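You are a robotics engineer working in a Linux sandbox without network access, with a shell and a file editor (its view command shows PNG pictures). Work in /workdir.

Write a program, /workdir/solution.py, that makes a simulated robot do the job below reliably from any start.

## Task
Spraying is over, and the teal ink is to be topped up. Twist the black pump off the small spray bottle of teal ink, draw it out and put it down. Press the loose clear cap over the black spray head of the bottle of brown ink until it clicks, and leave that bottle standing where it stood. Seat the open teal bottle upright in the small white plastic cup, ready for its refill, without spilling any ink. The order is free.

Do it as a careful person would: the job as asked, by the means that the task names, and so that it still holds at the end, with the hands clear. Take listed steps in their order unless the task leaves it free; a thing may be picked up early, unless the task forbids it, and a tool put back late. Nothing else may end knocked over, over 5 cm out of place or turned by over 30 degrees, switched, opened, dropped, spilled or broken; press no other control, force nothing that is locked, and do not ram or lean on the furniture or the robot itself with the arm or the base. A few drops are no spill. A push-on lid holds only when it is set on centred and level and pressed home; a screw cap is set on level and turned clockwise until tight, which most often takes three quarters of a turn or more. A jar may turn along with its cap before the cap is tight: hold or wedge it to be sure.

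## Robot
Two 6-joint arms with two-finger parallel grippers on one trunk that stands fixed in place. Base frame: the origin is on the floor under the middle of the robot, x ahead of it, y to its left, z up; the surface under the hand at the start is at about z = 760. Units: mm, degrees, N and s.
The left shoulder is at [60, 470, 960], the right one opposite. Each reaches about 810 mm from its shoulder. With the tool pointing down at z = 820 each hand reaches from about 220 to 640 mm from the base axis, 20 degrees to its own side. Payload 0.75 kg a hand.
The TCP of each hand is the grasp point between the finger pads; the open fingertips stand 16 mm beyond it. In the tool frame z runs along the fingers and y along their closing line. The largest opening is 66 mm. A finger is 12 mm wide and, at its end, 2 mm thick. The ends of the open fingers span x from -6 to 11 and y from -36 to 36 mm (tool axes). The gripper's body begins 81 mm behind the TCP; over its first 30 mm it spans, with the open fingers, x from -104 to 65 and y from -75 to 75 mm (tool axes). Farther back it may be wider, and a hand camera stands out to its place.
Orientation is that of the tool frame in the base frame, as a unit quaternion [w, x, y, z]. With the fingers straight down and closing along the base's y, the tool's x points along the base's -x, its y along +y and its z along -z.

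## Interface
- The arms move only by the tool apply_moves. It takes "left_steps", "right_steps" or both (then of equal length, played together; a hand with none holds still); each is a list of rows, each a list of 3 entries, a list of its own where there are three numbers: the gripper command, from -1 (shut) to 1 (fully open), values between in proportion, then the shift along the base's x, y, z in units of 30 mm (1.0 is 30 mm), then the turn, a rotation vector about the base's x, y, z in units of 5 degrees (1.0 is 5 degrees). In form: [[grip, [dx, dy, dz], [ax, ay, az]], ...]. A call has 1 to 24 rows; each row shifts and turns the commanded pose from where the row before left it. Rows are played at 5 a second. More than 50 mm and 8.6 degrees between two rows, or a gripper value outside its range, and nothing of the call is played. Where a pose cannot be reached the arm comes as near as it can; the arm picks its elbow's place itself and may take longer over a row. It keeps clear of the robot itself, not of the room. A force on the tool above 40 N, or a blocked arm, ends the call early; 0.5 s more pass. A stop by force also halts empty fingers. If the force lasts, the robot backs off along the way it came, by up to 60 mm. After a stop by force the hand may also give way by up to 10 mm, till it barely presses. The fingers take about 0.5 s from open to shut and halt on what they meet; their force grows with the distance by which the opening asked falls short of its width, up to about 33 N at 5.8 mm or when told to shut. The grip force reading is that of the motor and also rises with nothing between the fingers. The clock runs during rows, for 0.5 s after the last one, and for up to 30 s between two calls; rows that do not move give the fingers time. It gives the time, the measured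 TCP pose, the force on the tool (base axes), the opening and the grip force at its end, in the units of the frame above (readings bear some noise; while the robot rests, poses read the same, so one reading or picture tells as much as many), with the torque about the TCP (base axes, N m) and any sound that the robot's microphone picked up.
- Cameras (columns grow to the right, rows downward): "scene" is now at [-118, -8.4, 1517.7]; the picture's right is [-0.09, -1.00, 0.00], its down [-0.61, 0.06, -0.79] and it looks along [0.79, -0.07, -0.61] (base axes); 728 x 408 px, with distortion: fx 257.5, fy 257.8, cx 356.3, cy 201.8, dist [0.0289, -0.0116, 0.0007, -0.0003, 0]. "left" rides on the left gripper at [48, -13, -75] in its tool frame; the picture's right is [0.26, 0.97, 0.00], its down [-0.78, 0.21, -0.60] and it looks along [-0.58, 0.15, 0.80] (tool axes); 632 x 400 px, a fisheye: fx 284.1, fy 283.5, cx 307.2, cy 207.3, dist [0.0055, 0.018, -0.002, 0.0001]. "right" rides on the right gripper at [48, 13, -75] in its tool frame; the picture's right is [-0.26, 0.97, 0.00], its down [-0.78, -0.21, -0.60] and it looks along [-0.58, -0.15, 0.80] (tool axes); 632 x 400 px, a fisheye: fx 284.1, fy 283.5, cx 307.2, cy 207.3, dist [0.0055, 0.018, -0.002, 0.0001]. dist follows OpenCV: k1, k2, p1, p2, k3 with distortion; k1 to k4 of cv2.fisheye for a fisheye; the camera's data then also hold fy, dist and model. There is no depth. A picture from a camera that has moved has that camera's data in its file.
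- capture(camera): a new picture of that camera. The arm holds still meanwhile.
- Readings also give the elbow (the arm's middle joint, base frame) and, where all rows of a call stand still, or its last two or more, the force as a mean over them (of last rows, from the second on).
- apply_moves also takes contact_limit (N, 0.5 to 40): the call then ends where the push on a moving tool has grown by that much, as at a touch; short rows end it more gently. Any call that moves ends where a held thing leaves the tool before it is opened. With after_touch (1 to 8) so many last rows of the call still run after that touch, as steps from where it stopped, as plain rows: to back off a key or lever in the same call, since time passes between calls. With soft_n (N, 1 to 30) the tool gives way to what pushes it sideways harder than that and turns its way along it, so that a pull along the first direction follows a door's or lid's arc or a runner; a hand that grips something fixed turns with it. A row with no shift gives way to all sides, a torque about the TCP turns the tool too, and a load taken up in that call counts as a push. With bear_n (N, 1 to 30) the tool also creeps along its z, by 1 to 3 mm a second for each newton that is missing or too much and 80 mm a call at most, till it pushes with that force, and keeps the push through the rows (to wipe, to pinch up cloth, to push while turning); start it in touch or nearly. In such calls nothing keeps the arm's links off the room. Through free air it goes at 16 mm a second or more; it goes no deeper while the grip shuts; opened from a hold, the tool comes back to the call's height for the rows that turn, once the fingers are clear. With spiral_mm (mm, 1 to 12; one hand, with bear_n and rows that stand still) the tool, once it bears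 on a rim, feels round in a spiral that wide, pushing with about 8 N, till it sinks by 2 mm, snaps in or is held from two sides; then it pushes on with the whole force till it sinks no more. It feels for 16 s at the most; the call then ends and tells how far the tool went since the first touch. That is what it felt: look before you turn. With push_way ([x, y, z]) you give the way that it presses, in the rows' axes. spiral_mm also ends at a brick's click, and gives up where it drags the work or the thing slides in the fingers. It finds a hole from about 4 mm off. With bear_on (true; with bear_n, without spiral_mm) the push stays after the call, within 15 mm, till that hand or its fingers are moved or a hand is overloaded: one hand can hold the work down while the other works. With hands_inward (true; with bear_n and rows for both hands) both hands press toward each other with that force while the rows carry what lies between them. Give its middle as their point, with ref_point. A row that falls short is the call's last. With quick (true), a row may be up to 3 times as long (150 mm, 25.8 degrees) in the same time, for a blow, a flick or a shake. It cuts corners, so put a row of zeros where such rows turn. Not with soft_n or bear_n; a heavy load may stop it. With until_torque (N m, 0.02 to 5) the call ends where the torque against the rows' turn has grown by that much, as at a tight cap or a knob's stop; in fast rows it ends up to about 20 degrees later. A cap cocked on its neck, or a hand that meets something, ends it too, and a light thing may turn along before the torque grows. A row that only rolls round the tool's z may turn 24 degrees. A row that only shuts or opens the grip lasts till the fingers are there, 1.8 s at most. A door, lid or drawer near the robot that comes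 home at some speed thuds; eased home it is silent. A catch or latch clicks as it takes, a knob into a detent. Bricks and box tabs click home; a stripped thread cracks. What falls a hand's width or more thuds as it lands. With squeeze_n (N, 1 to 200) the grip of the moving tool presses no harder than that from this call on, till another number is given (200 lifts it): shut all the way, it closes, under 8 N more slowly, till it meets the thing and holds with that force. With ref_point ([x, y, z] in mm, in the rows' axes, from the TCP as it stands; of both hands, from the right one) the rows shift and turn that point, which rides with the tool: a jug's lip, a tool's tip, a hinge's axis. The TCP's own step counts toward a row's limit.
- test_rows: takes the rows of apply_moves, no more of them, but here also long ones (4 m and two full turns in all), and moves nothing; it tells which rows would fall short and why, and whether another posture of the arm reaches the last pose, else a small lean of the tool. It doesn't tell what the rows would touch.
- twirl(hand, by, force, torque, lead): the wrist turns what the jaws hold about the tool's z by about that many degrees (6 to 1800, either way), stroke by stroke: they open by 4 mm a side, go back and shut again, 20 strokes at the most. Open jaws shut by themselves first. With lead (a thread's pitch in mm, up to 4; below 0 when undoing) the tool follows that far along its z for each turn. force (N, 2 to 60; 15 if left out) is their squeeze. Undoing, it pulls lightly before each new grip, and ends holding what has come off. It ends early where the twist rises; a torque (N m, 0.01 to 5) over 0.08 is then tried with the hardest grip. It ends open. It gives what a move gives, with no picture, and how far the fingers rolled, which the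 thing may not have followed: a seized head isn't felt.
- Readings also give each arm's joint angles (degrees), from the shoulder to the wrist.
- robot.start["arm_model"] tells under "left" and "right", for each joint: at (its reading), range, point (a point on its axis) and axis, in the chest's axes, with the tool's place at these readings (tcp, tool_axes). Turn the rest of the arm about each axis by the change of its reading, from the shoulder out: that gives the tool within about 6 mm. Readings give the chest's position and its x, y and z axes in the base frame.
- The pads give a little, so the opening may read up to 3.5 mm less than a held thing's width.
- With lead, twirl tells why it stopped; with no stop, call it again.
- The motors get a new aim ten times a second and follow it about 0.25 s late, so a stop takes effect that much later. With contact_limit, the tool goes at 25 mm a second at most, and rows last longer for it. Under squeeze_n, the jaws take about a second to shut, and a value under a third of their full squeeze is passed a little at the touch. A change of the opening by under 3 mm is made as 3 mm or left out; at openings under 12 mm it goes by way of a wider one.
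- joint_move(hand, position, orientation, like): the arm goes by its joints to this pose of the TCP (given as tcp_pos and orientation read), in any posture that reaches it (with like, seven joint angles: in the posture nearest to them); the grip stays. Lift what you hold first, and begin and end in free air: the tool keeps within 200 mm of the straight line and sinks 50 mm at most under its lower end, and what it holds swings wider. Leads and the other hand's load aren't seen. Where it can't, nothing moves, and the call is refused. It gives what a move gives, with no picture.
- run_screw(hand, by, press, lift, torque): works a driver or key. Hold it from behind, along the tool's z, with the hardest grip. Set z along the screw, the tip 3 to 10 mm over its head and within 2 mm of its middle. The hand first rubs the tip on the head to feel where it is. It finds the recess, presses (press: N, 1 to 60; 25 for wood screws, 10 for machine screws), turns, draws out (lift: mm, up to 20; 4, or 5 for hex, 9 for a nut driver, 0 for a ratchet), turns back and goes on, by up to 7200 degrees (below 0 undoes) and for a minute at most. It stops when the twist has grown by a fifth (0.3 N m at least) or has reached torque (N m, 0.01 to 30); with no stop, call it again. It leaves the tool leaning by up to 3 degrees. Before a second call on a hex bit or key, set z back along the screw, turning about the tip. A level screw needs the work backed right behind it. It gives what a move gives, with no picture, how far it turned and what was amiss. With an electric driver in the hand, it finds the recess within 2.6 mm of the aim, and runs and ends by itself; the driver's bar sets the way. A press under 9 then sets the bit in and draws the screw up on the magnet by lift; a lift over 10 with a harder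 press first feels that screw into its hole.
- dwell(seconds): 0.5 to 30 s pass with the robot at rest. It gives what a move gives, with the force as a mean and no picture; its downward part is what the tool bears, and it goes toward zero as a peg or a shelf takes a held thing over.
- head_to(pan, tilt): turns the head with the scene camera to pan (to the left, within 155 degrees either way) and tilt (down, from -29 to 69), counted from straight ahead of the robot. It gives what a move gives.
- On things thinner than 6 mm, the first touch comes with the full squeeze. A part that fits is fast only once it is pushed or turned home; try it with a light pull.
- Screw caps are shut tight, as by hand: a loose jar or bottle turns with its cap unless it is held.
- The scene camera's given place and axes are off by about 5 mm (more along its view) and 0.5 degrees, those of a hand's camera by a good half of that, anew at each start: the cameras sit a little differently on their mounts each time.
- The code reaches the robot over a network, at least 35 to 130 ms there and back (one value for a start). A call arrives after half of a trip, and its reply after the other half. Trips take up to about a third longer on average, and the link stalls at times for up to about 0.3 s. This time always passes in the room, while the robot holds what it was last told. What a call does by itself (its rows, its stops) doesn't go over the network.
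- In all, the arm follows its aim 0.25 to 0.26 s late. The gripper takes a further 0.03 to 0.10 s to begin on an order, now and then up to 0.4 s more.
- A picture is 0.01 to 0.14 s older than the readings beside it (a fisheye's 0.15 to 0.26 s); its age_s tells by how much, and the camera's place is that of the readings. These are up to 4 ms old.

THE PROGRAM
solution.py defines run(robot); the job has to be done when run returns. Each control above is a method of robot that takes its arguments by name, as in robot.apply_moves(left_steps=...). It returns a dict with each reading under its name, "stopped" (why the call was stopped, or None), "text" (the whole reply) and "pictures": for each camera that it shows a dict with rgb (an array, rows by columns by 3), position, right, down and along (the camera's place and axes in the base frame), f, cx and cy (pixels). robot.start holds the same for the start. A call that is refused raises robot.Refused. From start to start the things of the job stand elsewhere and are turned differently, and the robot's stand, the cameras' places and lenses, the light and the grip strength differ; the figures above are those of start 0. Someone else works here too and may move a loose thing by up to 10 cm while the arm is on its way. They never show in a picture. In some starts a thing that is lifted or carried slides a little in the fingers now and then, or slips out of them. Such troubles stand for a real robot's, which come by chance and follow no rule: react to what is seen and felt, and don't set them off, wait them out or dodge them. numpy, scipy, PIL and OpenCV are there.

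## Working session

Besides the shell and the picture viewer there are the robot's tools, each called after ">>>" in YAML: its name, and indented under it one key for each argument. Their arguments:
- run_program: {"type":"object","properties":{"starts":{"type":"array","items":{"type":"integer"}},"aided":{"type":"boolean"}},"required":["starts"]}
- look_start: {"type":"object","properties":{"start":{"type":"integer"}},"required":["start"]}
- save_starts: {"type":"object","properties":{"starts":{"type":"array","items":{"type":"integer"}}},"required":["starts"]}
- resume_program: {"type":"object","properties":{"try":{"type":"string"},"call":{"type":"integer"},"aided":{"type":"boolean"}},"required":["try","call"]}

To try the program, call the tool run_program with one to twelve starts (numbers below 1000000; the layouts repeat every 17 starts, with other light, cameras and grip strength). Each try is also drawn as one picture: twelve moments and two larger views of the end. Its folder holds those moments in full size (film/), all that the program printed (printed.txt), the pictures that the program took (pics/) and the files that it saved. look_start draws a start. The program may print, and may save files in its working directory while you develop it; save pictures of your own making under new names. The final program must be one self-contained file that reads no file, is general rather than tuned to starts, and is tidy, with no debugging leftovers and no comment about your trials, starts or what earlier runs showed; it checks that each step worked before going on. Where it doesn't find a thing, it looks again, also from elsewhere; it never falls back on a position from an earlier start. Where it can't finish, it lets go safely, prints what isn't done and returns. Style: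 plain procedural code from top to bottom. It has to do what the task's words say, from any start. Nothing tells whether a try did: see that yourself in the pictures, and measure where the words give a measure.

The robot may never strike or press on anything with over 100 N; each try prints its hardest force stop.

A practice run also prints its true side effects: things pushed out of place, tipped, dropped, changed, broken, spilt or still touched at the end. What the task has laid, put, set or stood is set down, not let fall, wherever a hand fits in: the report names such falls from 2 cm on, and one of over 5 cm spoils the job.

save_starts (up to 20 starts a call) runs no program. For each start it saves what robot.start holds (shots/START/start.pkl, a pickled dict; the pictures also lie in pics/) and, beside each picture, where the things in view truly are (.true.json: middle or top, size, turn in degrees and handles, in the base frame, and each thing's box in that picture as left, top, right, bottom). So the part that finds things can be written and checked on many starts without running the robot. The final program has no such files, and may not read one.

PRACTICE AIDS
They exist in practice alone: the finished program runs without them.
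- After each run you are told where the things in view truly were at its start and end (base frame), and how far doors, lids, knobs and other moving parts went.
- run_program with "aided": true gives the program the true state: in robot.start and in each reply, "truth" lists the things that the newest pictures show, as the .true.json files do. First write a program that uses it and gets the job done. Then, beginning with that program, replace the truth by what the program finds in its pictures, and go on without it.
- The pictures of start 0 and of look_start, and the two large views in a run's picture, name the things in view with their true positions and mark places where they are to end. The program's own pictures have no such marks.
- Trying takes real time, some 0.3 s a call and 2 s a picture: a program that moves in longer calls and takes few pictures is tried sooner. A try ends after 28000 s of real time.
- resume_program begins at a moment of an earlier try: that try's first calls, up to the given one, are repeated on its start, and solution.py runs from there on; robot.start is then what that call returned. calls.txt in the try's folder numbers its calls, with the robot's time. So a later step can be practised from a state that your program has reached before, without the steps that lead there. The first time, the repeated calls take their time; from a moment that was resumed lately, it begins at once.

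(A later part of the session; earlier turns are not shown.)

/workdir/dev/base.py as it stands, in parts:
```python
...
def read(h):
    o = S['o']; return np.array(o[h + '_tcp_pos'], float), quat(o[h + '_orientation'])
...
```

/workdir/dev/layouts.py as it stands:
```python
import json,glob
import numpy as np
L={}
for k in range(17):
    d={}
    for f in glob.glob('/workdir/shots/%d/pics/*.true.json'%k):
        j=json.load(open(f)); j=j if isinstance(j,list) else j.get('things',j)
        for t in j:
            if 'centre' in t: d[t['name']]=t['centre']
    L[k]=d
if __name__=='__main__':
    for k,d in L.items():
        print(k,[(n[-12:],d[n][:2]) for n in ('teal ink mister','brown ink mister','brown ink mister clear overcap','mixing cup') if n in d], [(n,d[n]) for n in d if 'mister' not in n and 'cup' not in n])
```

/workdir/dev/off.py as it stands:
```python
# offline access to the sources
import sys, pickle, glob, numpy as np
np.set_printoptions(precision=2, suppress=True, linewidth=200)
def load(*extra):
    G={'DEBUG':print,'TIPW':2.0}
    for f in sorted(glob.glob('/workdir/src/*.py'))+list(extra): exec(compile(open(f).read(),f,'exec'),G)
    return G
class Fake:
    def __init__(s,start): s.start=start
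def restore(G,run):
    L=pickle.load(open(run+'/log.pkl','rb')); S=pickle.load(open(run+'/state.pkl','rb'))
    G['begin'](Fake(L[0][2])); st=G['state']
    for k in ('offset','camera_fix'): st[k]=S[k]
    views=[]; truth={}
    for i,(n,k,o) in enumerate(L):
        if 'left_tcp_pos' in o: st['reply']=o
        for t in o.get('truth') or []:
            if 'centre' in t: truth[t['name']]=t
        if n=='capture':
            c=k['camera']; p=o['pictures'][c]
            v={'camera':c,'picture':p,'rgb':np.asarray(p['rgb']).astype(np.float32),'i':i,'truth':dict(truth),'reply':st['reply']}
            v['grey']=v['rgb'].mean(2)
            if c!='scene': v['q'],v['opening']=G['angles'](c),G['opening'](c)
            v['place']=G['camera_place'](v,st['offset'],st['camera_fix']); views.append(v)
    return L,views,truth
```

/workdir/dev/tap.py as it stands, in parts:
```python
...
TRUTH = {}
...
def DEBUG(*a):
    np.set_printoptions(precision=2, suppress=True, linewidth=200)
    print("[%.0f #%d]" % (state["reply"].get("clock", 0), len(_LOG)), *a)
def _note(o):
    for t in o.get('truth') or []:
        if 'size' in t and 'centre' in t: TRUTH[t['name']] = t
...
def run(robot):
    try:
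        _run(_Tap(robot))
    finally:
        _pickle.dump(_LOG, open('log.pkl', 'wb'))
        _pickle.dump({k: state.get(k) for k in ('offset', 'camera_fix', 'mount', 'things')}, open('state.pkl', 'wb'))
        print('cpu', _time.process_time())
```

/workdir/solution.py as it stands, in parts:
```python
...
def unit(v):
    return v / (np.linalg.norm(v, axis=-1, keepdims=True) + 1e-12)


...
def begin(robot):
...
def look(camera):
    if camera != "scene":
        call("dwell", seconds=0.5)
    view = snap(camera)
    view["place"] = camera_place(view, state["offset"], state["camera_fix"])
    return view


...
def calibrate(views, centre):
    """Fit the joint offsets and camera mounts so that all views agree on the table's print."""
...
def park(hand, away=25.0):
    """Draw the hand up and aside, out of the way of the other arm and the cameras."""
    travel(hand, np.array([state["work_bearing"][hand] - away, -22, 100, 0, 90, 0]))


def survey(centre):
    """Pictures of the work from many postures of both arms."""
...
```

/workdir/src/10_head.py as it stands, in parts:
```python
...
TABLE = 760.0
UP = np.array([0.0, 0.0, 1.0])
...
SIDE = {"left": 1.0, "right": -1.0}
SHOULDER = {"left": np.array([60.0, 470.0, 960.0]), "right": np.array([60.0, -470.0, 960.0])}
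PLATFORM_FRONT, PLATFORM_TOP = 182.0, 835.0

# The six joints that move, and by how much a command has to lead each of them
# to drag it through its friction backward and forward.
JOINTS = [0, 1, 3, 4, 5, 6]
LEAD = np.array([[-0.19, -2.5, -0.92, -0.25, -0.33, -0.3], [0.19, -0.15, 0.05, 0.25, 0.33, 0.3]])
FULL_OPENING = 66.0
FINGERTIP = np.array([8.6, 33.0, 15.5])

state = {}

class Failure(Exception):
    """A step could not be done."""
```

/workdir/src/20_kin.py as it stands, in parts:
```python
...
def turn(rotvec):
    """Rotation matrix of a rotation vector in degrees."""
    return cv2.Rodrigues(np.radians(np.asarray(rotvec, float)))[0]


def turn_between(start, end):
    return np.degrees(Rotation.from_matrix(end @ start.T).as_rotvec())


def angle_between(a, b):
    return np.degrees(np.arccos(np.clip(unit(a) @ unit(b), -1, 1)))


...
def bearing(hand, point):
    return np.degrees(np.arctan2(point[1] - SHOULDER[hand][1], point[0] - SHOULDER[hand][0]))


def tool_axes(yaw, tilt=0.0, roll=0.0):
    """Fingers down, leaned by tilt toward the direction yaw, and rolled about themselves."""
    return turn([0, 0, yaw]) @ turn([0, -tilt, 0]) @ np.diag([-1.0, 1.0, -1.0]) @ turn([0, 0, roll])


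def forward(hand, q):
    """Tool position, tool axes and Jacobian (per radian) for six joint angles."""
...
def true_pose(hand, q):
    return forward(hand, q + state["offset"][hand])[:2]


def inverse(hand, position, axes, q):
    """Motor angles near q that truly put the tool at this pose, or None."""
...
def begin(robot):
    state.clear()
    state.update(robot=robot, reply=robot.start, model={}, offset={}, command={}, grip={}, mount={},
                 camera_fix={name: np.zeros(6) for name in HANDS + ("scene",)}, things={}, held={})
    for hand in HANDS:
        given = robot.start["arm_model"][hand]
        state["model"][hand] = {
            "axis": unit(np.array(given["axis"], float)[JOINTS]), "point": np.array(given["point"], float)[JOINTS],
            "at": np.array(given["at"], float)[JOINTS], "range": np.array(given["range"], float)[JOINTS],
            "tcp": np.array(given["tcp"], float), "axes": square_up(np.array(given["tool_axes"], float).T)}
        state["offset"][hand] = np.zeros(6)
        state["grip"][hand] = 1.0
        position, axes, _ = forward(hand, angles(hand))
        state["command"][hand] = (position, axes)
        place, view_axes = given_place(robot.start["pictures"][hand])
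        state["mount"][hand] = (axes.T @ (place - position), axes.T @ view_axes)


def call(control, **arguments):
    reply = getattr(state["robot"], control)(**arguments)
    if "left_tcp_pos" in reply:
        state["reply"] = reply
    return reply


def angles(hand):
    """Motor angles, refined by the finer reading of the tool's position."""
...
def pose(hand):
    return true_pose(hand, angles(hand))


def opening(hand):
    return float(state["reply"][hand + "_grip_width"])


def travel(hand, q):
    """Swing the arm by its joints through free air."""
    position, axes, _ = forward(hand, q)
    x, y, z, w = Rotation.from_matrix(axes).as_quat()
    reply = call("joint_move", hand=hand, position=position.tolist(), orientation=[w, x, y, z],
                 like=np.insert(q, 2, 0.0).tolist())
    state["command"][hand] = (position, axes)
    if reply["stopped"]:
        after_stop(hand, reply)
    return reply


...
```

```bash
cd /workdir && python3 - <<'EOF'
import re
h=open('src/10_head.py').read()
h=h.replace('''# The six joints that move, and by how much a command has to lead each of them
# to drag it through its friction backward and forward.
JOINTS = [0, 1, 3, 4, 5, 6]
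LEAD = np.array([[-0.19, -2.5, -0.92, -0.25, -0.33, -0.3], [0.19, -0.15, 0.05, 0.25, 0.33, 0.3]])
''','''JOINTS = [0, 1, 3, 4, 5, 6]
WRIST_TO_TCP = 200.0
''')
open('src/10_head.py','w').write(h)
k=open('src/20_kin.py').read()
a=k.index('def travel(hand, q):')
k=k[:a]+'''def friction(hand, q):
    """By how much a command has to lead each joint to drag it backward and forward."""
    position, axes, _ = forward(hand, q)
    reach = np.linalg.norm((position - WRIST_TO_TCP * axes[:, 2] - SHOULDER[hand])[:2]) / 1000
    return np.array([[-0.16, -0.19 - 5.0 * reach, -0.78, -0.25, -0.25, -0.3],
                     [0.16, 0.7 - 1.9 * reach, 0.0, 0.25, 0.25, 0.3]])


def travel(hand, q):
    """Swing the arm by its joints through free air."""
    position, axes, _ = forward(hand, q)
    x, y, z, w = Rotation.from_matrix(axes).as_quat()
    state["command"][hand] = q
    reply = call("joint_move", hand=hand, position=position.tolist(), orientation=[w, x, y, z],
                 like=np.insert(q, 2, 0.0).tolist())
    check_stop(hand, reply)


def check_stop(hand, reply):
    if reply["stopped"]:
        state["command"][hand] = angles(hand) + friction(hand, angles(hand)).mean(0)
        raise Failure("the %s hand was stopped: %s" % (hand, reply["stopped"]))


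def play(hand, commands, **options):
    """Send commanded joint angles, one set a row. Returns the last reply."""
    position, axes, _ = forward(hand, state["command"][hand])
    rows = []
    for q in commands:
        goal, goal_axes, _ = forward(hand, q)
        shift, rotation = goal - position, turn_between(axes, goal_axes)
        parts = int(max(np.linalg.norm(shift) / 48, np.linalg.norm(rotation) / 8.4)) + 1
        rows += [[state["grip"][hand], (shift / parts / 30).tolist(), (rotation / parts / 5).tolist()]] * parts
        position, axes = goal, goal_axes
    state["command"][hand] = commands[-1]
    for first in range(0, len(rows), 24):
        reply = call("apply_moves", **{hand + "_steps": rows[first:first + 24]}, **options)
        check_stop(hand, reply)
    return reply


def relax(hand):
    """Put the command in the middle of the friction, where the joints neither push nor creep."""
    q = angles(hand)
    play(hand, [q + friction(hand, q).mean(0)])


def follow(hand, path):
    """Follow motor angles, leading each joint through its friction."""
    last = angles(hand)
    back, ahead = friction(hand, last)
    share = np.clip((state["command"][hand] - last - back) / (ahead - back), 0, 1)
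    commands = []
    for q in path:
        back, ahead = friction(hand, q)
        share = np.clip(share + 5 * (q - last), 0, 1)
        commands.append(q + back + share * (ahead - back))
        last = q
    play(hand, commands)


def line(hand, position, axes, step=15.0, start=None):
    """Motor angles along the straight line from where the tool is to a pose, easing out at the end."""
    q = angles(hand) if start is None else start
    origin, origin_axes = true_pose(hand, q)
    rotation = turn_between(origin_axes, axes)
    count = int(1.5 * max(np.linalg.norm(position - origin) / step, np.linalg.norm(rotation) / 6)) + 1
    path = []
    for part in (1 - np.cos(np.pi * np.arange(1, count + 1) / count)) / 2:
        q = inverse(hand, origin + part * (position - origin), turn(part * rotation) @ origin_axes, q)
        if q is None:
            raise Failure("the %s hand cannot reach %s" % (hand, np.round(position)))
        path.append(q)
    return path


def settle(hand, goal, within):
    """Nudge the joints until the tool rests within so many mm of where these angles put it."""
    position, axes = true_pose(hand, goal)
    for _ in range(10):
        q = angles(hand)
        now, now_axes, jacobian = forward(hand, q + state["offset"][hand])
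        miss, lean = position - now, np.linalg.norm(turn_between(now_axes, axes))
        DEBUG2("   settle", hand, np.round(miss, 1), round(lean, 2), np.round(goal - q, 2))
        if np.linalg.norm(miss * [1, 1, 0.6]) < within and lean < max(1.0, within):
            break
        aim = np.where(np.abs(goal - q) > [0, 0, 0, 0.6, 0.6, 0.6], goal, q)
        aim[:3] += np.degrees(np.linalg.solve(jacobian[:3, :3], position - true_pose(hand, aim)[0]))
        change = aim - q
        back, ahead = friction(hand, q)
        margin = 0.08 * (ahead - back)
        command = state["command"][hand]
        command = np.where(change > 0.02, np.maximum(command, q + ahead - margin) + 0.75 * change,
                           np.where(change < -0.02, np.minimum(command, q + back + margin) + 0.75 * change,
                                    np.clip(command, q + back + 2 * margin, q + ahead - 2 * margin)))
        play(hand, [command])


def move(hand, position, axes=None, step=15.0, within=None):
    """Take the tool straight to a true pose; step is the way per row."""
    path = line(hand, np.asarray(position, float), pose(hand)[1] if axes is None else axes, step)
    follow(hand, path)
    if within:
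        settle(hand, path[-1], within)
    relax(hand)
    DEBUG2("   moved", hand, np.round(position - pose(hand)[0], 1))


def set_grip(hand, width, squeeze=200):
    """Open to a width, or with width 0 shut with this force. Returns the opening reached."""
    state["grip"][hand] = float(np.clip(2 * width / FULL_OPENING - 1, -1, 1))
    rows = [[state["grip"][hand], [0, 0, 0], [0, 0, 0]]] * (2 if width else 4)
    check_stop(hand, call("apply_moves", **{hand + "_steps": rows}, squeeze_n=squeeze))
    return opening(hand)


'''
k=k.replace('''        position, axes, _ = forward(hand, angles(hand))
        state["command"][hand] = (position, axes)
''','''        state["command"][hand] = angles(hand)
        position, axes, _ = forward(hand, angles(hand))
''')
open('src/20_kin.py','w').write(k)
t=open('dev/tap.py').read()
t=t.replace("def _note(o):","def DEBUG2(*a):\n    _FINE.append('[%.0f #%d] ' % (state['reply'].get('clock', 0), len(_LOG)) + ' '.join(map(str, a)))\n_FINE = []\ndef _note(o):")
t=t.replace('''    print("[%.0f #%d]"''','''    DEBUG2(*a)
    print("[%.0f #%d]"''')
t=t.replace("        print('cpu'","        open('fine.txt', 'w').write('\\n'.join(_FINE))\n        print('cpu'")
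open('dev/tap.py','w').write(t)
o=open('dev/off.py').read().replace("'DEBUG':print,","'DEBUG':print,'DEBUG2':print,"); open('dev/off.py','w').write(o)
EOF
cat > src/50_plan.py <<'EOF'
# ---------------------------------------------------------------- postures

def hand_outline(width):
    """Points on the gripper in its tool frame, with the fingers this far apart."""
    points = []
    for side in (-1, 1):
        for z in (16, 0, -16, -32, -48, -64, -80):
            grown = 16 - z
            for x in (-6 - 0.12 * grown, 11 + 0.08 * grown):
                points += [(x, side * width / 2, z), (x, side * (width / 2 + 3 + 0.33 * grown), z)]
    points += itertools.product((-22, 22), (-75, -50, -25, 0, 25, 50, 75), (-81, -111))
    points += itertools.product((-111, -87, -63, -40), (-22, 0, 22), (-95, -134))
    points += itertools.product((44, 65), (-30, 0, 30), (-68, -100))
    points += itertools.product((-35, 35), (-35, 35), (-150, -200))
    return np.array(points, float)


def clearance(points, skip=()):
    """Least distance of these points from the platform and the standing things."""
    gaps = [np.maximum(points[:, 0] - PLATFORM_FRONT, points[:, 2] - PLATFORM_TOP)]
    for name, foot in state["things"].items():
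        if name not in skip:
            radius, height = BULK[name]
            gaps.append(np.maximum(np.linalg.norm((points - foot)[:, :2], axis=1) - radius,
                                   points[:, 2] - foot[2] - height))
    return np.min(gaps)


def posture(hand, position, axes):
    """Motor angles for a pose and their cost, which grows near full stretch and a straight wrist."""
    wrist = position - WRIST_TO_TCP * axes[:, 2]
    stretch = np.linalg.norm(wrist - SHOULDER[hand])
    if not 230 < stretch < 590:
        return None, np.inf
    q = np.array([-SIDE[hand] * bearing(hand, wrist), 15, 90, 0, 70, 0])
    for _ in range(12):
        now, now_axes, jacobian = forward(hand, q + state["offset"][hand])
        arm = jacobian[:3, :3] + np.cross(WRIST_TO_TCP * now_axes[:, 2], jacobian[3:, :3].T).T
        q[:3] += np.clip(np.degrees(np.linalg.solve(arm, wrist - now + WRIST_TO_TCP * now_axes[:, 2])), -20, 20)
    q[3:] = -state["offset"][hand][3:] + [0, 90, 0]
    _, bent_axes, jacobian = forward(hand, q + state["offset"][hand])
    forearm, down = jacobian[3:, 3], bent_axes[:, 2]
    q[3] += np.degrees(np.arctan2(np.cross(forearm, down) @ axes[:, 2], down @ axes[:, 2]))
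    q[4] += angle_between(jacobian[:3, 4] * -1, axes[:, 2]) - 90
    _, now_axes, jacobian = forward(hand, q + state["offset"][hand])
    q[5] += turn_between(now_axes, axes) @ jacobian[3:, 5]
    q = inverse(hand, position, axes, q)
    limits = state["model"][hand]["range"]
    if q is None or np.any(q < limits[:, 0] + 6) or np.any(q > limits[:, 1] - 6):
        return None, np.inf
    return q, max(0, stretch - 520) ** 2 / 120 + max(0, 28 - q[4]) ** 2 / 8 + max(0, abs(q[3]) - 60) / 4


def approach_cost(hand, position, axes, width, skip, rise):
    """Cost of coming straight down on a point with these tool axes."""
    points = position + hand_outline(width) @ axes.T
    gap = clearance(points, skip)
    if gap < 4 or points[:, 2].min() < TABLE + 1:
        return np.inf
    return max(0, 25 - gap) ** 2 / 8 + max(posture(hand, position + height * UP, axes)[1] for height in (0, rise))


def plan(hand, stops, width, skip, tilts):
    """The cheapest (cost, tilt, swing) that serves all stops, each given as (position, rise above it)."""
    best = (np.inf, 0, 0)
    for tilt in tilts:
        for swing in (0, 20, -20, 40, -40, 60, -60, 90, -90):
            cost = 0.6 * tilt + abs(swing) / 15
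            for position, rise in stops:
                if cost < best[0]:
                    axes = tool_axes(bearing(hand, position) + swing, tilt)
                    cost += approach_cost(hand, position, axes, width, skip, rise)
            best = min(best, (cost, tilt, swing))
    return best


EOF
cat >> src/10_head.py <<'EOF'
EOF
python3 - <<'EOF'
h=open('/workdir/src/10_head.py').read()
h=h.replace('state = {}','''# Radius and height that each thing takes up on the table.
BULK = {"teal": (15, 112), "brown": (15, 112), "cap": (12, 31), "cup": (31, 55), "pump": (60, 27)}

state = {}''')
open('/workdir/src/10_head.py','w').write(h)
EOF
cat > dev/tplan.py <<'EOF'
from off import *
import time
from layouts import L as LAY
G=load(); st=G['state']; globals().update({k:G[k] for k in ('plan','posture','tool_axes','bearing','UP','SHOULDER')})
restore(G,'/workdir/runs/005_start0')
for k,d in LAY.items():
    st['things']={a:np.array(d[b][:2]+[760.]) for a,b in dict(teal='teal ink mister',brown='brown ink mister',cap='brown ink mister clear overcap',cup='mixing cup').items()}
    T=st['things']; t=time.time()
    r=[]
    for h in ('left','right'):
        c,tilt,sw=plan(h,[(T['cap']+20*UP,100),(T['brown']+101*UP,50)],50,('cap','brown'),range(0,51,5))
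        qs=[posture(h,p,tool_axes(bearing(h,p)+sw,tilt))[0] for p in (T['cap']+20*UP,T['brown']+101*UP)]
        r.append((h,round(c),tilt,sw,[None if q is None else np.round(q).astype(int).tolist() for q in qs]))
    print(k,'cap',r)
    print('   teal',[np.round(plan(h,[(T['teal']+80*UP,60)],50,('teal',),range(0,51,5))) for h in ('left','right')],'cup',np.round(plan('left',[(T['cup']+60*UP,80)],40,('teal','cup','cap'),[0])),round(time.time()-t,1))
EOF
cd dev && python3 tplan.py
```

```text
0 cap [('left', 22, 15, 0, [[54, 30, 107, 1, 26, 3], [52, 44, 62, 1, 57, 3]]), ('right', 39, 20, 0, [[64, 56, 55, 2, 49, 1], [51, 40, 69, 2, 51, 1]])]
   teal [array([58., 45.,  0.]), array([0., 0., 0.])] cup [0. 0. 0.] 0.4
1 cap [('left', 20, 15, 0, [[45, 29, 109, 1, 25, 3], [45, 43, 64, 1, 56, 3]]), ('right', 47, 50, -20, [[67, 61, 57, -52, 24, 69], [56, 45, 72, -51, 24, 69]])]
   teal [array([45., 45.,  0.]), array([ 8., 10.,  0.])] cup [13.  0.  0.] 0.5
2 cap [('left', 22, 15, 0, [[54, 30, 107, 1, 26, 3], [52, 44, 62, 1, 57, 3]]), ('right', 39, 20, 0, [[64, 56, 55, 2, 49, 1], [51, 40, 69, 2, 51, 1]])]
   teal [array([58., 45.,  0.]), array([0., 0., 0.])] cup [0. 0. 0.] 0.4
3 cap [('left', 50, 50, 40, [[58, 40, 104, -88, 36, 132], [56, 51, 61, -54, 44, 85]]), ('right', 42, 50, -20, [[61, 57, 65, -60, 22, 79], [50, 44, 74, -52, 24, 70]])]
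   teal [array([ inf,   0., -90.]), array([ 9., 15.,  0.])] cup [0. 0. 0.] 0.4
4 cap [('left', 20, 15, 0, [[45, 29, 109, 1, 25, 3], [45, 43, 64, 1, 56, 3]]), ('right', 47, 50, -20, [[67, 61, 57, -52, 24, 69], [56, 45, 72, -51, 24, 69]])]
   teal [array([45., 45.,  0.]), array([ 8., 10.,  0.])] cup [11.  0.  0.] 0.6Traceback (most recent call last):
  File "/workdir/dev/tplan.py", line 13, in <module>
    r.append((h,round(c),tilt,sw,[None if q is None else np.round(q).astype(int).tolist() for q in qs]))
                ~~~~~^^^
OverflowError: cannot convert float infinity to integer
```

```bash
cd /workdir && sed -i 's/max(0, stretch - 520) \*\* 2 \/ 120 + max(0, 28 - q\[4\]) \*\* 2 \/ 8/max(0, stretch - 535) ** 2 \/ 120 + max(0, 22 - q[4]) ** 2 \/ 6/' src/50_plan.py && cd dev && sed -i 's/round(c),tilt/np.round(c),tilt/' tplan.py && python3 tplan.py | sed 's/np.float64//g'
```

```text
0 cap [('left', (14.0), 15, 0, [[54, 30, 107, 1, 26, 3], [52, 44, 62, 1, 57, 3]]), ('right', (24.0), 20, 0, [[64, 56, 55, 2, 49, 1], [51, 40, 69, 2, 51, 1]])]
   teal [array([42., 50.,  0.]), array([0., 0., 0.])] cup [0. 0. 0.] 0.4
1 cap [('left', (12.0), 15, 0, [[45, 29, 109, 1, 25, 3], [45, 43, 64, 1, 56, 3]]), ('right', (36.0), 50, -20, [[67, 61, 57, -52, 24, 69], [56, 45, 72, -51, 24, 69]])]
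   teal [array([35., 45.,  0.]), array([6., 5., 0.])] cup [5. 0. 0.] 0.4
2 cap [('left', (14.0), 15, 0, [[54, 30, 107, 1, 26, 3], [52, 44, 62, 1, 57, 3]]), ('right', (24.0), 20, 0, [[64, 56, 55, 2, 49, 1], [51, 40, 69, 2, 51, 1]])]
   teal [array([42., 50.,  0.]), array([0., 0., 0.])] cup [0. 0. 0.] 0.4
3 cap [('left', (43.0), 50, 40, [[58, 40, 104, -88, 36, 132], [56, 51, 61, -54, 44, 85]]), ('right', (32.0), 50, -20, [[61, 57, 65, -60, 22, 79], [50, 44, 74, -52, 24, 70]])]
   teal [array([ inf,   0., -90.]), array([ 7., 10.,  0.])] cup [0. 0. 0.] 0.4
4 cap [('left', (12.0), 15, 0, [[45, 29, 109, 1, 25, 3], [45, 43, 64, 1, 56, 3]]), ('right', (36.0), 50, -20, [[67, 61, 57, -52, 24, 69], [56, 45, 72, -51, 24, 69]])]
   teal [array([35., 45.,  0.]), array([6., 5., 0.])] cup [4. 0. 0.] 0.4
5 cap [('left', (inf), 0, -90, [None, [18, 6, 123, 1, 48, -87]]), ('right', (inf), 0, -90, [None, None])]
   teal [array([0., 0., 0.]), array([ inf,   0., -90.])] cup [  1.   0. -20.] 0.1
6 cap [('left', (3.0), 0, 0, [[-17, 28, 108, 1, 42, 3], [-12, 42, 65, 1, 72, 3]]), ('right', (inf), 0, -90, [None, None])]
   teal [array([18., 30.,  0.]), array([ inf,   0., -90.])] cup [0. 0. 0.] 0.1
7 cap [('left', (14.0), 15, 0, [[54, 30, 107, 1, 26, 3], [52, 44, 62, 1, 57, 3]]), ('right', (24.0), 20, 0, [[64, 56, 55, 2, 49, 1], [51, 40, 69, 2, 51, 1]])]
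   teal [array([42., 50.,  0.]), array([0., 0., 0.])] cup [0. 0. 0.] 0.3
8 cap [('left', (14.0), 15, 0, [[54, 30, 107, 1, 26, 3], [52, 44, 62, 1, 57, 3]]), ('right', (24.0), 20, 0, [[64, 56, 55, 2, 49, 1], [51, 40, 69, 2, 51, 1]])]
   teal [array([42., 50.,  0.]), array([0., 0., 0.])] cup [0. 0. 0.] 0.4
9 cap [('left', (24.0), 20, 0, [[49, 32, 104, 1, 22, 3], [49, 48, 55, 1, 55, 3]]), ('right', (34.0), 50, -40, [[70, 59, 62, -61, 41, 94], [59, 44, 74, -58, 43, 92]])]
   teal [array([ inf,   0., -90.]), array([0., 0., 0.])] cup [0. 0. 0.] 0.3
10 cap [('left', (14.0), 20, 20, [[48, 28, 112, -19, 21, 44], [48, 41, 69, -9, 50, 30]]), ('right', (43.0), 50, -20, [[67, 61, 57, -52, 24, 69], [56, 45, 72, -51, 24, 69]])]
   teal [array([35., 45.,  0.]), array([6., 5., 0.])] cup [0. 0. 0.] 0.3
11 cap [('left', (12.0), 15, 0, [[45, 29, 109, 1, 25, 3], [45, 43, 64, 1, 56, 3]]), ('right', (36.0), 50, -20, [[67, 61, 57, -52, 24, 69], [56, 45, 72, -51, 24, 69]])]
   teal [array([35., 45.,  0.]), array([6., 5., 0.])] cup [  5.   0. -20.] 0.4
12 cap [('left', (14.0), 15, 0, [[54, 30, 107, 1, 26, 3], [52, 44, 62, 1, 57, 3]]), ('right', (29.0), 20, -20, [[66, 57, 52, -7, 52, 28], [54, 41, 67, -7, 53, 28]])]
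   teal [array([42., 50.,  0.]), array([0., 0., 0.])] cup [  8.   0. -20.] 0.4
13 cap [('left', (8.0), 10, 20, [[51, 27, 112, -6, 30, 30], [50, 39, 70, -3, 60, 26]]), ('right', (54.0), 50, -20, [[71, 57, 66, -62, 21, 81], [60, 40, 83, -61, 22, 80]])]
   teal [array([27., 40.,  0.]), array([0., 0., 0.])] cup [0. 0. 0.] 0.2
14 cap [('left', (12.0), 15, 0, [[45, 29, 109, 1, 25, 3], [45, 43, 64, 1, 56, 3]]), ('right', (36.0), 50, -20, [[67, 61, 57, -52, 24, 69], [56, 45, 72, -51, 24, 69]])]
   teal [array([35., 45.,  0.]), array([6., 5., 0.])] cup [  7.   0. -20.] 0.4
15 cap [('left', (28.0), 20, 0, [[49, 32, 104, 1, 22, 3], [49, 48, 55, 1, 55, 3]]), ('right', (34.0), 50, -40, [[70, 59, 62, -61, 41, 94], [59, 44, 74, -58, 43, 92]])]
   teal [array([ inf,   0., -90.]), array([0., 0., 0.])] cup [0. 0. 0.] 0.3
16 cap [('left', (12.0), 15, 0, [[45, 29, 109, 1, 25, 3], [45, 43, 64, 1, 56, 3]]), ('right', (36.0), 50, -20, [[67, 61, 57, -52, 24, 69], [56, 45, 72, -51, 24, 69]])]
   teal [array([35., 45.,  0.]), array([6., 5., 0.])] cup [0. 0. 0.] 0.4
```

```bash
cd /workdir && python3 - <<'EOF'
p=open('src/50_plan.py').read()
p=p.replace("if not 230 < stretch < 590:","if not 170 < stretch < 592:")
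p=p.replace("return q, max(0, stretch - 535) ** 2 / 120 +","return q, max(0, stretch - 535, 260 - stretch) ** 2 / 120 +")
p=p.replace('''    return max(0, 25 - gap) ** 2 / 8 + max(posture(hand, position + height * UP, axes)[1] for height in (0, rise))''',
'''    ways = (np.zeros(3), rise * UP, -60 * axes[:, 2])
    return max(0, 25 - gap) ** 2 / 8 + max(posture(hand, position + way, axes)[1] for way in ways)''')
p=p.replace("cost = 0.6 * tilt + abs(swing) / 15","cost = 0.6 * abs(tilt) + abs(swing) / 15")
p=p.replace("    best = (np.inf, 0, 0)\n","    best = (1e3, 0, 0)\n")
open('src/50_plan.py','w').write(p)
EOF
cat > dev/a1.py <<'EOF'
NAMES={'teal':'teal ink mister','brown':'brown ink mister','cap':'brown ink mister clear overcap','cup':'mixing cup'}
def T(name): return np.array(TRUTH[NAMES.get(name,name)]['centre'][:2] + [TABLE])
def TT(*names):
    for n in names:
        t=TRUTH[NAMES.get(n,n)]; DEBUG('   truth',n,t['centre'],'tilt',t.get('tilt'),'yaw',t.get('yaw'),t.get('foot_top_z'))
def refresh(*names):
    for n in names: state['things'][n]=T(n)
SAFE=TABLE+195
def rise(hand):
    position, axes = pose(hand)
    if position[2] < SAFE-5: 
        move(hand, high_point(hand, position, axes)[0], axes, step=30)
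def high_point(hand, position, axes):
    inward = unit((SHOULDER[hand]-position)*[1,1,0])
    best=None
    for way in range(0,200,20):
        point=np.r_[(position+way*inward)[:2], max(position[2],SAFE)]
        q,cost=posture(hand,point,axes)
        if best is None or cost+way/8<best[0]: best=(cost+way/8,point,q)
    return best[1:]
def reach_over(hand, position, axes):
    rise(hand)
    travel(hand, high_point(hand, position, axes)[1])
    move(hand, position, axes, step=25)
def show(hand):
    r=state['reply']; DEBUG(hand,'pose',pose(hand)[0],'F',r[hand+'_contact_force'],'T',r[hand+'_torque'],'w',opening(hand),'gf',r[hand+'_grip_force'],'e',angles(hand)-state['command'][hand])
def pick(hand,name,height,tilt,swing,squeeze):
    for _ in range(3):
        foot=state['things'][name]; axes=tool_axes(bearing(hand,foot)+swing,tilt); grasp=foot+height*UP
        reach_over(hand,grasp-(BULK[name][1]-height+45)*axes[:,2],axes)
        look(hand); refresh(name)
        if np.linalg.norm(state['things'][name]-foot)<5: break
        DEBUG('moved',name)
    set_grip(hand,52)
    move(hand,grasp,axes,step=10,within=0.8)
    look(hand); TT(name)
    set_grip(hand,0,squeeze); show(hand)
    p,a=pose(hand); look(hand); TT(name)
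    state['held'][hand]=(a.T@(T(name)-p)*[1,0,1],a.T@UP); DEBUG('held',state['held'][hand])
def tool_for(hand,foot,axes): return foot-axes@state['held'][hand][0]
def setup(robot):
    begin(robot)
    centre=np.mean([T('teal'),T('brown')],0)
    views=survey(centre); calibrate(views,centre+[100,100,0]); refresh(*NAMES)
def cap_job():
    th=state['things']; hand='left'
    cost,tilt,swing=plan(hand,[(th['cap']+22*UP,120),(th['brown']+103*UP,40)],52,('cap','brown'),range(-20,51,5)); DEBUG('plan',cost,tilt,swing)
    pick(hand,'cap',22,tilt,swing,15)
    p,a=pose(hand); move(hand,p+20*UP,step=8); look(hand); TT('cap'); show(hand)
    move(hand,p+122*UP); look(hand)
    axes=tool_axes(bearing(hand,th['brown'])+swing,tilt)
    move(hand,tool_for(hand,th['brown']+122*UP,axes),axes); look(hand); refresh('brown'); TT('cap','brown')
    move(hand,tool_for(hand,th['brown']+110*UP,axes),axes,within=0.7); look(hand); TT('cap','brown')
    move(hand,tool_for(hand,th['brown']+94*UP,axes),axes,step=6,within=0.6); look(hand); TT('cap','brown'); show(hand)
    goal=line(hand,tool_for(hand,th['brown']+84*UP,axes),axes)[-1]
    follow(hand,line(hand,tool_for(hand,th['brown']+84*UP,axes),axes,4)); look(hand); TT('cap','brown'); show(hand)
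    for i in range(10):
        q=angles(hand); c=state['command'][hand].copy()
        c[1]+=0.6; e=goal-q; e[1]=0; c+=0.7*e*(np.abs(e)>[.05,0,.1,.3,.3,.3])
        r=play(hand,[c]); look(hand); TT('cap','brown'); show(hand); DEBUG('sound',r.get('sound'), [k for k in r if 'left' not in k and 'right' not in k])
        if 'click' in r['text']: break
    relax(hand); set_grip(hand,45); look(hand); TT('cap','brown')
    p,a=pose(hand); move(hand,p-70*a[:,2]); look(hand); TT('cap','brown'); rise(hand); park(hand)
def run(robot):
    setup(robot); cap_job(); look('scene')
EOF
cat > build.sh <<'EOF'
#!/bin/bash
cat src/*.py "$@" dev/tap.py > solution.py && python3 -m py_compile solution.py
EOF
chmod +x build.sh; ./build.sh dev/a1.py; cd dev; python3 tplan.py | sed 's/np.float64//g' | sed -n '7,14p'
```

```text
3 cap [('left', (43.0), 50, 40, [[58, 40, 104, -88, 36, 132], [56, 51, 61, -54, 44, 85]]), ('right', (34.0), 50, -20, [[61, 57, 65, -60, 22, 79], [50, 44, 74, -52, 24, 70]])]
   teal [array([1000.,    0.,    0.]), array([ 7., 10.,  0.])] cup [0. 0. 0.] 0.6
4 cap [('left', (12.0), 15, 0, [[45, 29, 109, 1, 25, 3], [45, 43, 64, 1, 56, 3]]), ('right', (36.0), 50, -20, [[67, 61, 57, -52, 24, 69], [56, 45, 72, -51, 24, 69]])]
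   teal [array([35., 45.,  0.]), array([6., 5., 0.])] cup [4. 0. 0.] 0.7
5 cap [('left', (51.0), 0, 20, [[29, 4, 153, 1, 21, 23], [18, 6, 123, 1, 48, 23]]), ('right', (1000.0), 0, 0, [None, None])]
   teal [array([0., 0., 0.]), array([1000.,    0.,    0.])] cup [  1.   0. -20.] 0.1
6 cap [('left', (3.0), 5, 0, [[-17, 26, 113, 1, 34, 3], [-12, 38, 72, 1, 63, 3]]), ('right', (1000.0), 0, 0, [None, None])]
   teal [array([18., 30.,  0.]), array([1000.,    0.,    0.])] cup [0. 0. 0.] 0.2
```

>>> run_program:
  starts: [0,3]
  aided: true

```text
start 0: the program ran to its end; ended at 147 s after 151 calls; force stops 0; side effects: none; picture: runs/007_start0/film.png
truly, at the start (base frame, mm): teal ink mister middle [420.0, -150.0, 797.0], turned -90.0 degrees; brown ink mister pump collar middle [420.0, 0.0, 806.0], turned -90.0 degrees; mixing cup top [433.0, 231.0, 764.0], turned 154.0 degrees; teal ink mister spray head middle [420.0, -150.0, 859.0], slid to -0.0 (shut 0.0, open 5.0); teal ink mister clear overcap middle [420.0, -150.0, 856.0], turned -90.0 degrees; teal ink mister pump collar middle [420.0, -150.0, 806.0], turned -90.0 degrees; brown ink mister spray head middle [420.0, 0.0, 859.0], slid to -0.0 (shut 0.0, open 5.0); brown ink mister clear overcap middle [330.0, 100.0, 775.0], turned -90.0 degrees; brown ink mister middle [420.0, 0.0, 797.0], turned -90.0 degrees; mixing cup middle [433.0, 231.0, 788.0], turned 154.0 degrees; felt wax dauber middle [550.0, -380.0, 793.0], turned -90.0 degrees
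truly, at the end (base frame, mm): teal ink mister middle [420.0, -150.0, 797.0], turned -90.0 degrees; brown ink mister pump collar middle [420.0, 0.0, 806.0], turned -90.0 degrees; mixing cup top [433.0, 231.0, 764.0], turned 154.0 degrees; teal ink mister spray head middle [420.0, -150.0, 859.0], slid to -0.0 (shut 0.0, open 5.0); teal ink mister clear overcap middle [420.0, -150.0, 856.0], turned -90.0 degrees; teal ink mister pump collar middle [420.0, -150.0, 806.0], turned -90.0 degrees; mixing cup middle [433.0, 231.0, 788.0], turned 154.0 degrees; felt wax dauber middle [550.0, -380.0, 793.0], turned -90.0 degrees; brown ink mister clear overcap middle [421.0, 2.0, 863.0], turned -82.0 degrees; brown ink mister spray head middle [420.0, 0.0, 859.0], slid to -0.0 (shut 0.0, open 5.0); paper violet middle [558.0, 442.0, 789.0], turned -90.0 degrees
truly, parts that move: teal ink mister spray head slides from 0 (shut) to 5 (open) mm: -0 at the start, -0 to -0 on the way, -0 at the end; brown ink mister spray head slides from 0 (shut) to 5 (open) mm: -0 at the start, -0 to -0 on the way, -0 at the end
t', 'clock', 'chest position', 'chest axes', 'head pan, tilt', 'truth', 'pictures']
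[128 #128]    truth cap [422.0, 1.0, 863.0] tilt 3 yaw -89.0 [847.0, 879.0]
[128 #128]    truth brown [420.0, 0.0, 797.0] tilt 0 yaw -90.0 [760.0, 834.0]
[128 #128] left pose [418.65   0.35 857.08] F [-9.6, 13.0, 18.5] T [-0.44, -0.04, 0.05] w 24.0 gf 13.2 e [ 0.13 -2.33 -0.64  0.26 -0.6   0.16]
[128 #128] sound None ['stopped', 'text', 'clock', 'chest position', 'chest axes', 'head pan, tilt', 'truth', 'pictures']
[130 #131]    truth cap [421.0, 2.0, 863.0] tilt 3 yaw -89.0 [847.0, 879.0]
[130 #131]    truth brown [420.0, 1.0, 797.0] tilt 0 yaw -90.0 [760.0, 834.0]
[130 #131] left pose [418.37   0.84 857.09] F [-11.2, 13.6, 21.5] T [-0.44, -0.07, 0.02] w 24.0 gf 13.4 e [ 0.16 -2.9  -0.86  0.26 -0.31  0.26]
[130 #131] sound None ['stopped', 'text', 'clock', 'chest position', 'chest axes', 'head pan, tilt', 'truth', 'pictures']
[132 #134]    truth cap [422.0, 1.0, 863.0] tilt 3 yaw -89.0 [846.0, 879.0]
[132 #134]    truth brown [420.0, 0.0, 797.0] tilt 0 yaw -90.0 [760.0, 834.0]
[132 #134] left pose [418.99   0.17 856.68] F [7.5, -9.8, 34.3] T [0.41, 0.7, -0.07] w 24.0 gf 13.2 e [ 0.16 -3.43 -1.06  0.26 -0.61  0.36]
[132 #134] sound None ['stopped', 'text', 'clock', 'chest position', 'chest axes', 'head pan, tilt', 'truth', 'pictures']
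[134 #137]    truth cap [422.0, 1.0, 863.0] tilt 3 yaw -89.0 [846.0, 879.0]
[134 #137]    truth brown [420.0, 0.0, 797.0] tilt 0 yaw -90.0 [760.0, 834.0]
[134 #137] left pose [418.95   0.4  856.55] F [1.4, -2.8, 34.7] T [0.06, 0.46, -0.03] w 24.0 gf 13.2 e [ 0.17 -4.06 -1.19  0.16 -0.62  0.46]
[134 #137] sound None ['stopped', 'text', 'clock', 'chest position', 'chest axes', 'head pan, tilt', 'truth', 'pictures']
[136 #140]    truth cap [422.0, 1.0, 863.0] tilt 3 yaw -89.0 [846.0, 879.0]
[136 #140]    truth brown [420.0, 0.0, 797.0] tilt 0 yaw -90.0 [760.0, 834.0]
[136 #140] left pose [419.     0.24 856.51] F [-3.8, 3.8, 36.4] T [-0.09, 0.19, 0.04] w 24.0 gf 13.6 e [ 0.19 -4.66 -1.32  0.26 -0.7   0.7 ]
[136 #140] sound None ['stopped', 'text', 'clock', 'chest position', 'chest axes', 'head pan, tilt', 'truth', 'pictures']
[139 #144]    truth cap [411.0, -6.0, 865.0] tilt 8 yaw -86.0 [847.0, 882.0]
[139 #144]    truth brown [416.0, -2.0, 798.0] tilt 7 yaw -90.0 [759.0, 838.0]
[143 #148]    truth cap [421.0, 2.0, 863.0] tilt 3 yaw -82.0 [847.0, 880.0]
[143 #148]    truth brown [420.0, 0.0, 797.0] tilt 0 yaw -90.0 [760.0, 834.0]
cpu 11.512482468

start 3: the program crashed; ended at 148 s after 151 calls; force stops 1, the hardest at 41 N; side effects: brown mister head was pressed out of turn; brown mister head is still touched; brown mister overcap is still touched; picture: runs/007_start3/film.png
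truly, at the start (base frame, mm): teal ink mister middle [520.0, -150.0, 797.0], turned -90.0 degrees; brown ink mister pump collar middle [520.0, 0.0, 806.0], turned -90.0 degrees; mixing cup top [473.0, 182.0, 764.0], turned -40.0 degrees; teal ink mister spray head middle [520.0, -150.0, 859.0], slid to -0.0 (shut 0.0, open 5.0); teal ink mister clear overcap middle [520.0, -150.0, 856.0], turned -90.0 degrees; teal ink mister pump collar middle [520.0, -150.0, 806.0], turned -90.0 degrees; brown ink mister clear overcap middle [430.0, 100.0, 775.0], turned -90.0 degrees; brown ink mister spray head middle [520.0, 0.0, 859.0], slid to -0.0 (shut 0.0, open 5.0); mixing cup middle [473.0, 182.0, 788.0], turned -40.0 degrees; brown ink mister middle [520.0, 0.0, 797.0], turned -90.0 degrees; felt wax dauber middle [650.0, -380.0, 793.0], turned -90.0 degrees
truly, at the end (base frame, mm): teal ink mister middle [520.0, -150.0, 797.0], turned -90.0 degrees; brown ink mister pump collar middle [521.0, 1.0, 807.0], turned -90.0 degrees; mixing cup top [473.0, 182.0, 764.0], turned -40.0 degrees; brown ink mister clear overcap middle [521.0, -9.0, 879.0], turned -88.0 degrees; brown ink mister spray head middle [522.0, 1.0, 859.0], slid to 0.2 (shut 0.0, open 5.0); brown ink mister middle [521.0, 1.0, 797.0], turned -90.0 degrees; teal ink mister spray head middle [520.0, -150.0, 859.0], slid to -0.0 (shut 0.0, open 5.0); teal ink mister clear overcap middle [520.0, -150.0, 856.0], turned -90.0 degrees; teal ink mister pump collar middle [520.0, -150.0, 806.0], turned -90.0 degrees; mixing cup middle [473.0, 182.0, 788.0], turned -40.0 degrees; filigree diamond ornament middle [751.0, 153.0, 763.0], turned -90.0 degrees; keyhole ornament middle [768.0, 185.0, 763.0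], turned -90.0 degrees; scroll ornament middle [800.0, 142.0, 763.0], turned -90.0 degrees; silicone craft mat middle [825.0, 90.0, 760.0], turned -90.0 degrees; paint-stained paper sheet middle [784.0, 180.0, 762.0], its own corners [[632.0, 280.0, 761.0], [640.0, 70.0, 761.0], [928.0, 86.0, 778.0], [929.0, 291.0, 765.0]], 100% lying open; acanthus leaf ornament middle [782.0, 222.0, 764.0], turned -90.0 degrees
truly, parts that move: teal ink mister spray head slides from 0 (shut) to 5 (open) mm: -0 at the start, -0 to -0 on the way, -0 at the end; brown ink mister spray head slides from 0 (shut) to 5 (open) mm: -0 at the start, -0 to 5 on the way, 0.2 at the end
890.0]
[143 #145]    truth brown [521.0, 1.0, 797.0] tilt 0 yaw -90.0 [760.0, 834.0]
[143 #145] left pose [522.63  -2.55 876.22] F [3.4, -8.2, 31.5] T [0.69, -0.18, 0.21] w 24.4 gf 13.3 e [ 0.15 -3.88 -1.14 -2.37 -0.87 -0.58]
[143 #145] sound None ['stopped', 'text', 'clock', 'chest position', 'chest axes', 'head pan, tilt', 'truth', 'pictures']
[145 #148]    truth cap [520.0, -9.0, 874.0] tilt 1 yaw -88.0 [858.0, 890.0]
[145 #148]    truth brown [520.0, 1.0, 797.0] tilt 0 yaw -90.0 [760.0, 834.0]
[145 #148] left pose [522.55  -2.39 876.16] F [8.0, -10.8, 33.8] T [0.42, 0.1, 0.13] w 24.4 gf 12.2 e [ 0.15 -4.51 -1.29 -2.38 -1.1  -0.85]
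[145 #148] sound None ['stopped', 'text', 'clock', 'chest position', 'chest axes', 'head pan, tilt', 'truth', 'pictures']
[147 #151]    truth cap [520.0, -8.0, 874.0] tilt 2 yaw -88.0 [858.0, 890.0]
[147 #151]    truth brown [520.0, 2.0, 797.0] tilt 0 yaw -90.0 [760.0, 834.0]
[147 #151] left pose [522.36  -1.67 876.19] F [-7.9, 12.0, 32.6] T [0.13, -0.58, -0.35] w 24.4 gf 12.8 e [ 0.16 -5.1  -1.52 -2.59 -1.02 -1.12]
[147 #151] sound None ['stopped', 'text', 'clock', 'chest position', 'chest axes', 'head pan, tilt', 'truth', 'pictures']
[147 #152]   TEXT apply_moves ['stops so far: 1, the hardest at 41 N', 'stopped in row 1 (left hand): the force on the tool passed its limit at 41 N (the readings are from after the stop); the commanded pose is now the measured one']
cpu 11.238823837
Traceback (most recent call last):
  File "solution.py", line 642, in run
    _run(_Tap(robot))
    ~~~~^^^^^^^^^^^^^
  File "solution.py", line 608, in run
    setup(robot); cap_job(); look('scene')
                  ~~~~~~~^^
  File "solution.py", line 603, in cap_job
    r=play(hand,[c]); look(hand); TT('cap','brown'); show(hand); DEBUG('sound',r.get('sound'), [k for k in r if 'left' not in k and 'right' not in k])
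  File "solution.py", line 186, in play
    check_stop(hand, reply)
    ~~~~~~~~~~^^^^^^^^^^^^^
  File "solution.py", line 170, in check_stop
    raise Failure("the %s hand was stopped: %s" % (hand, reply["stopped"]))
<run_path>.Failure: the left hand was stopped: stopped in row 1 (left hand): the force on the tool passed its limit at 41 N (the readings are from after the stop); the commanded pose is now the measured one
```

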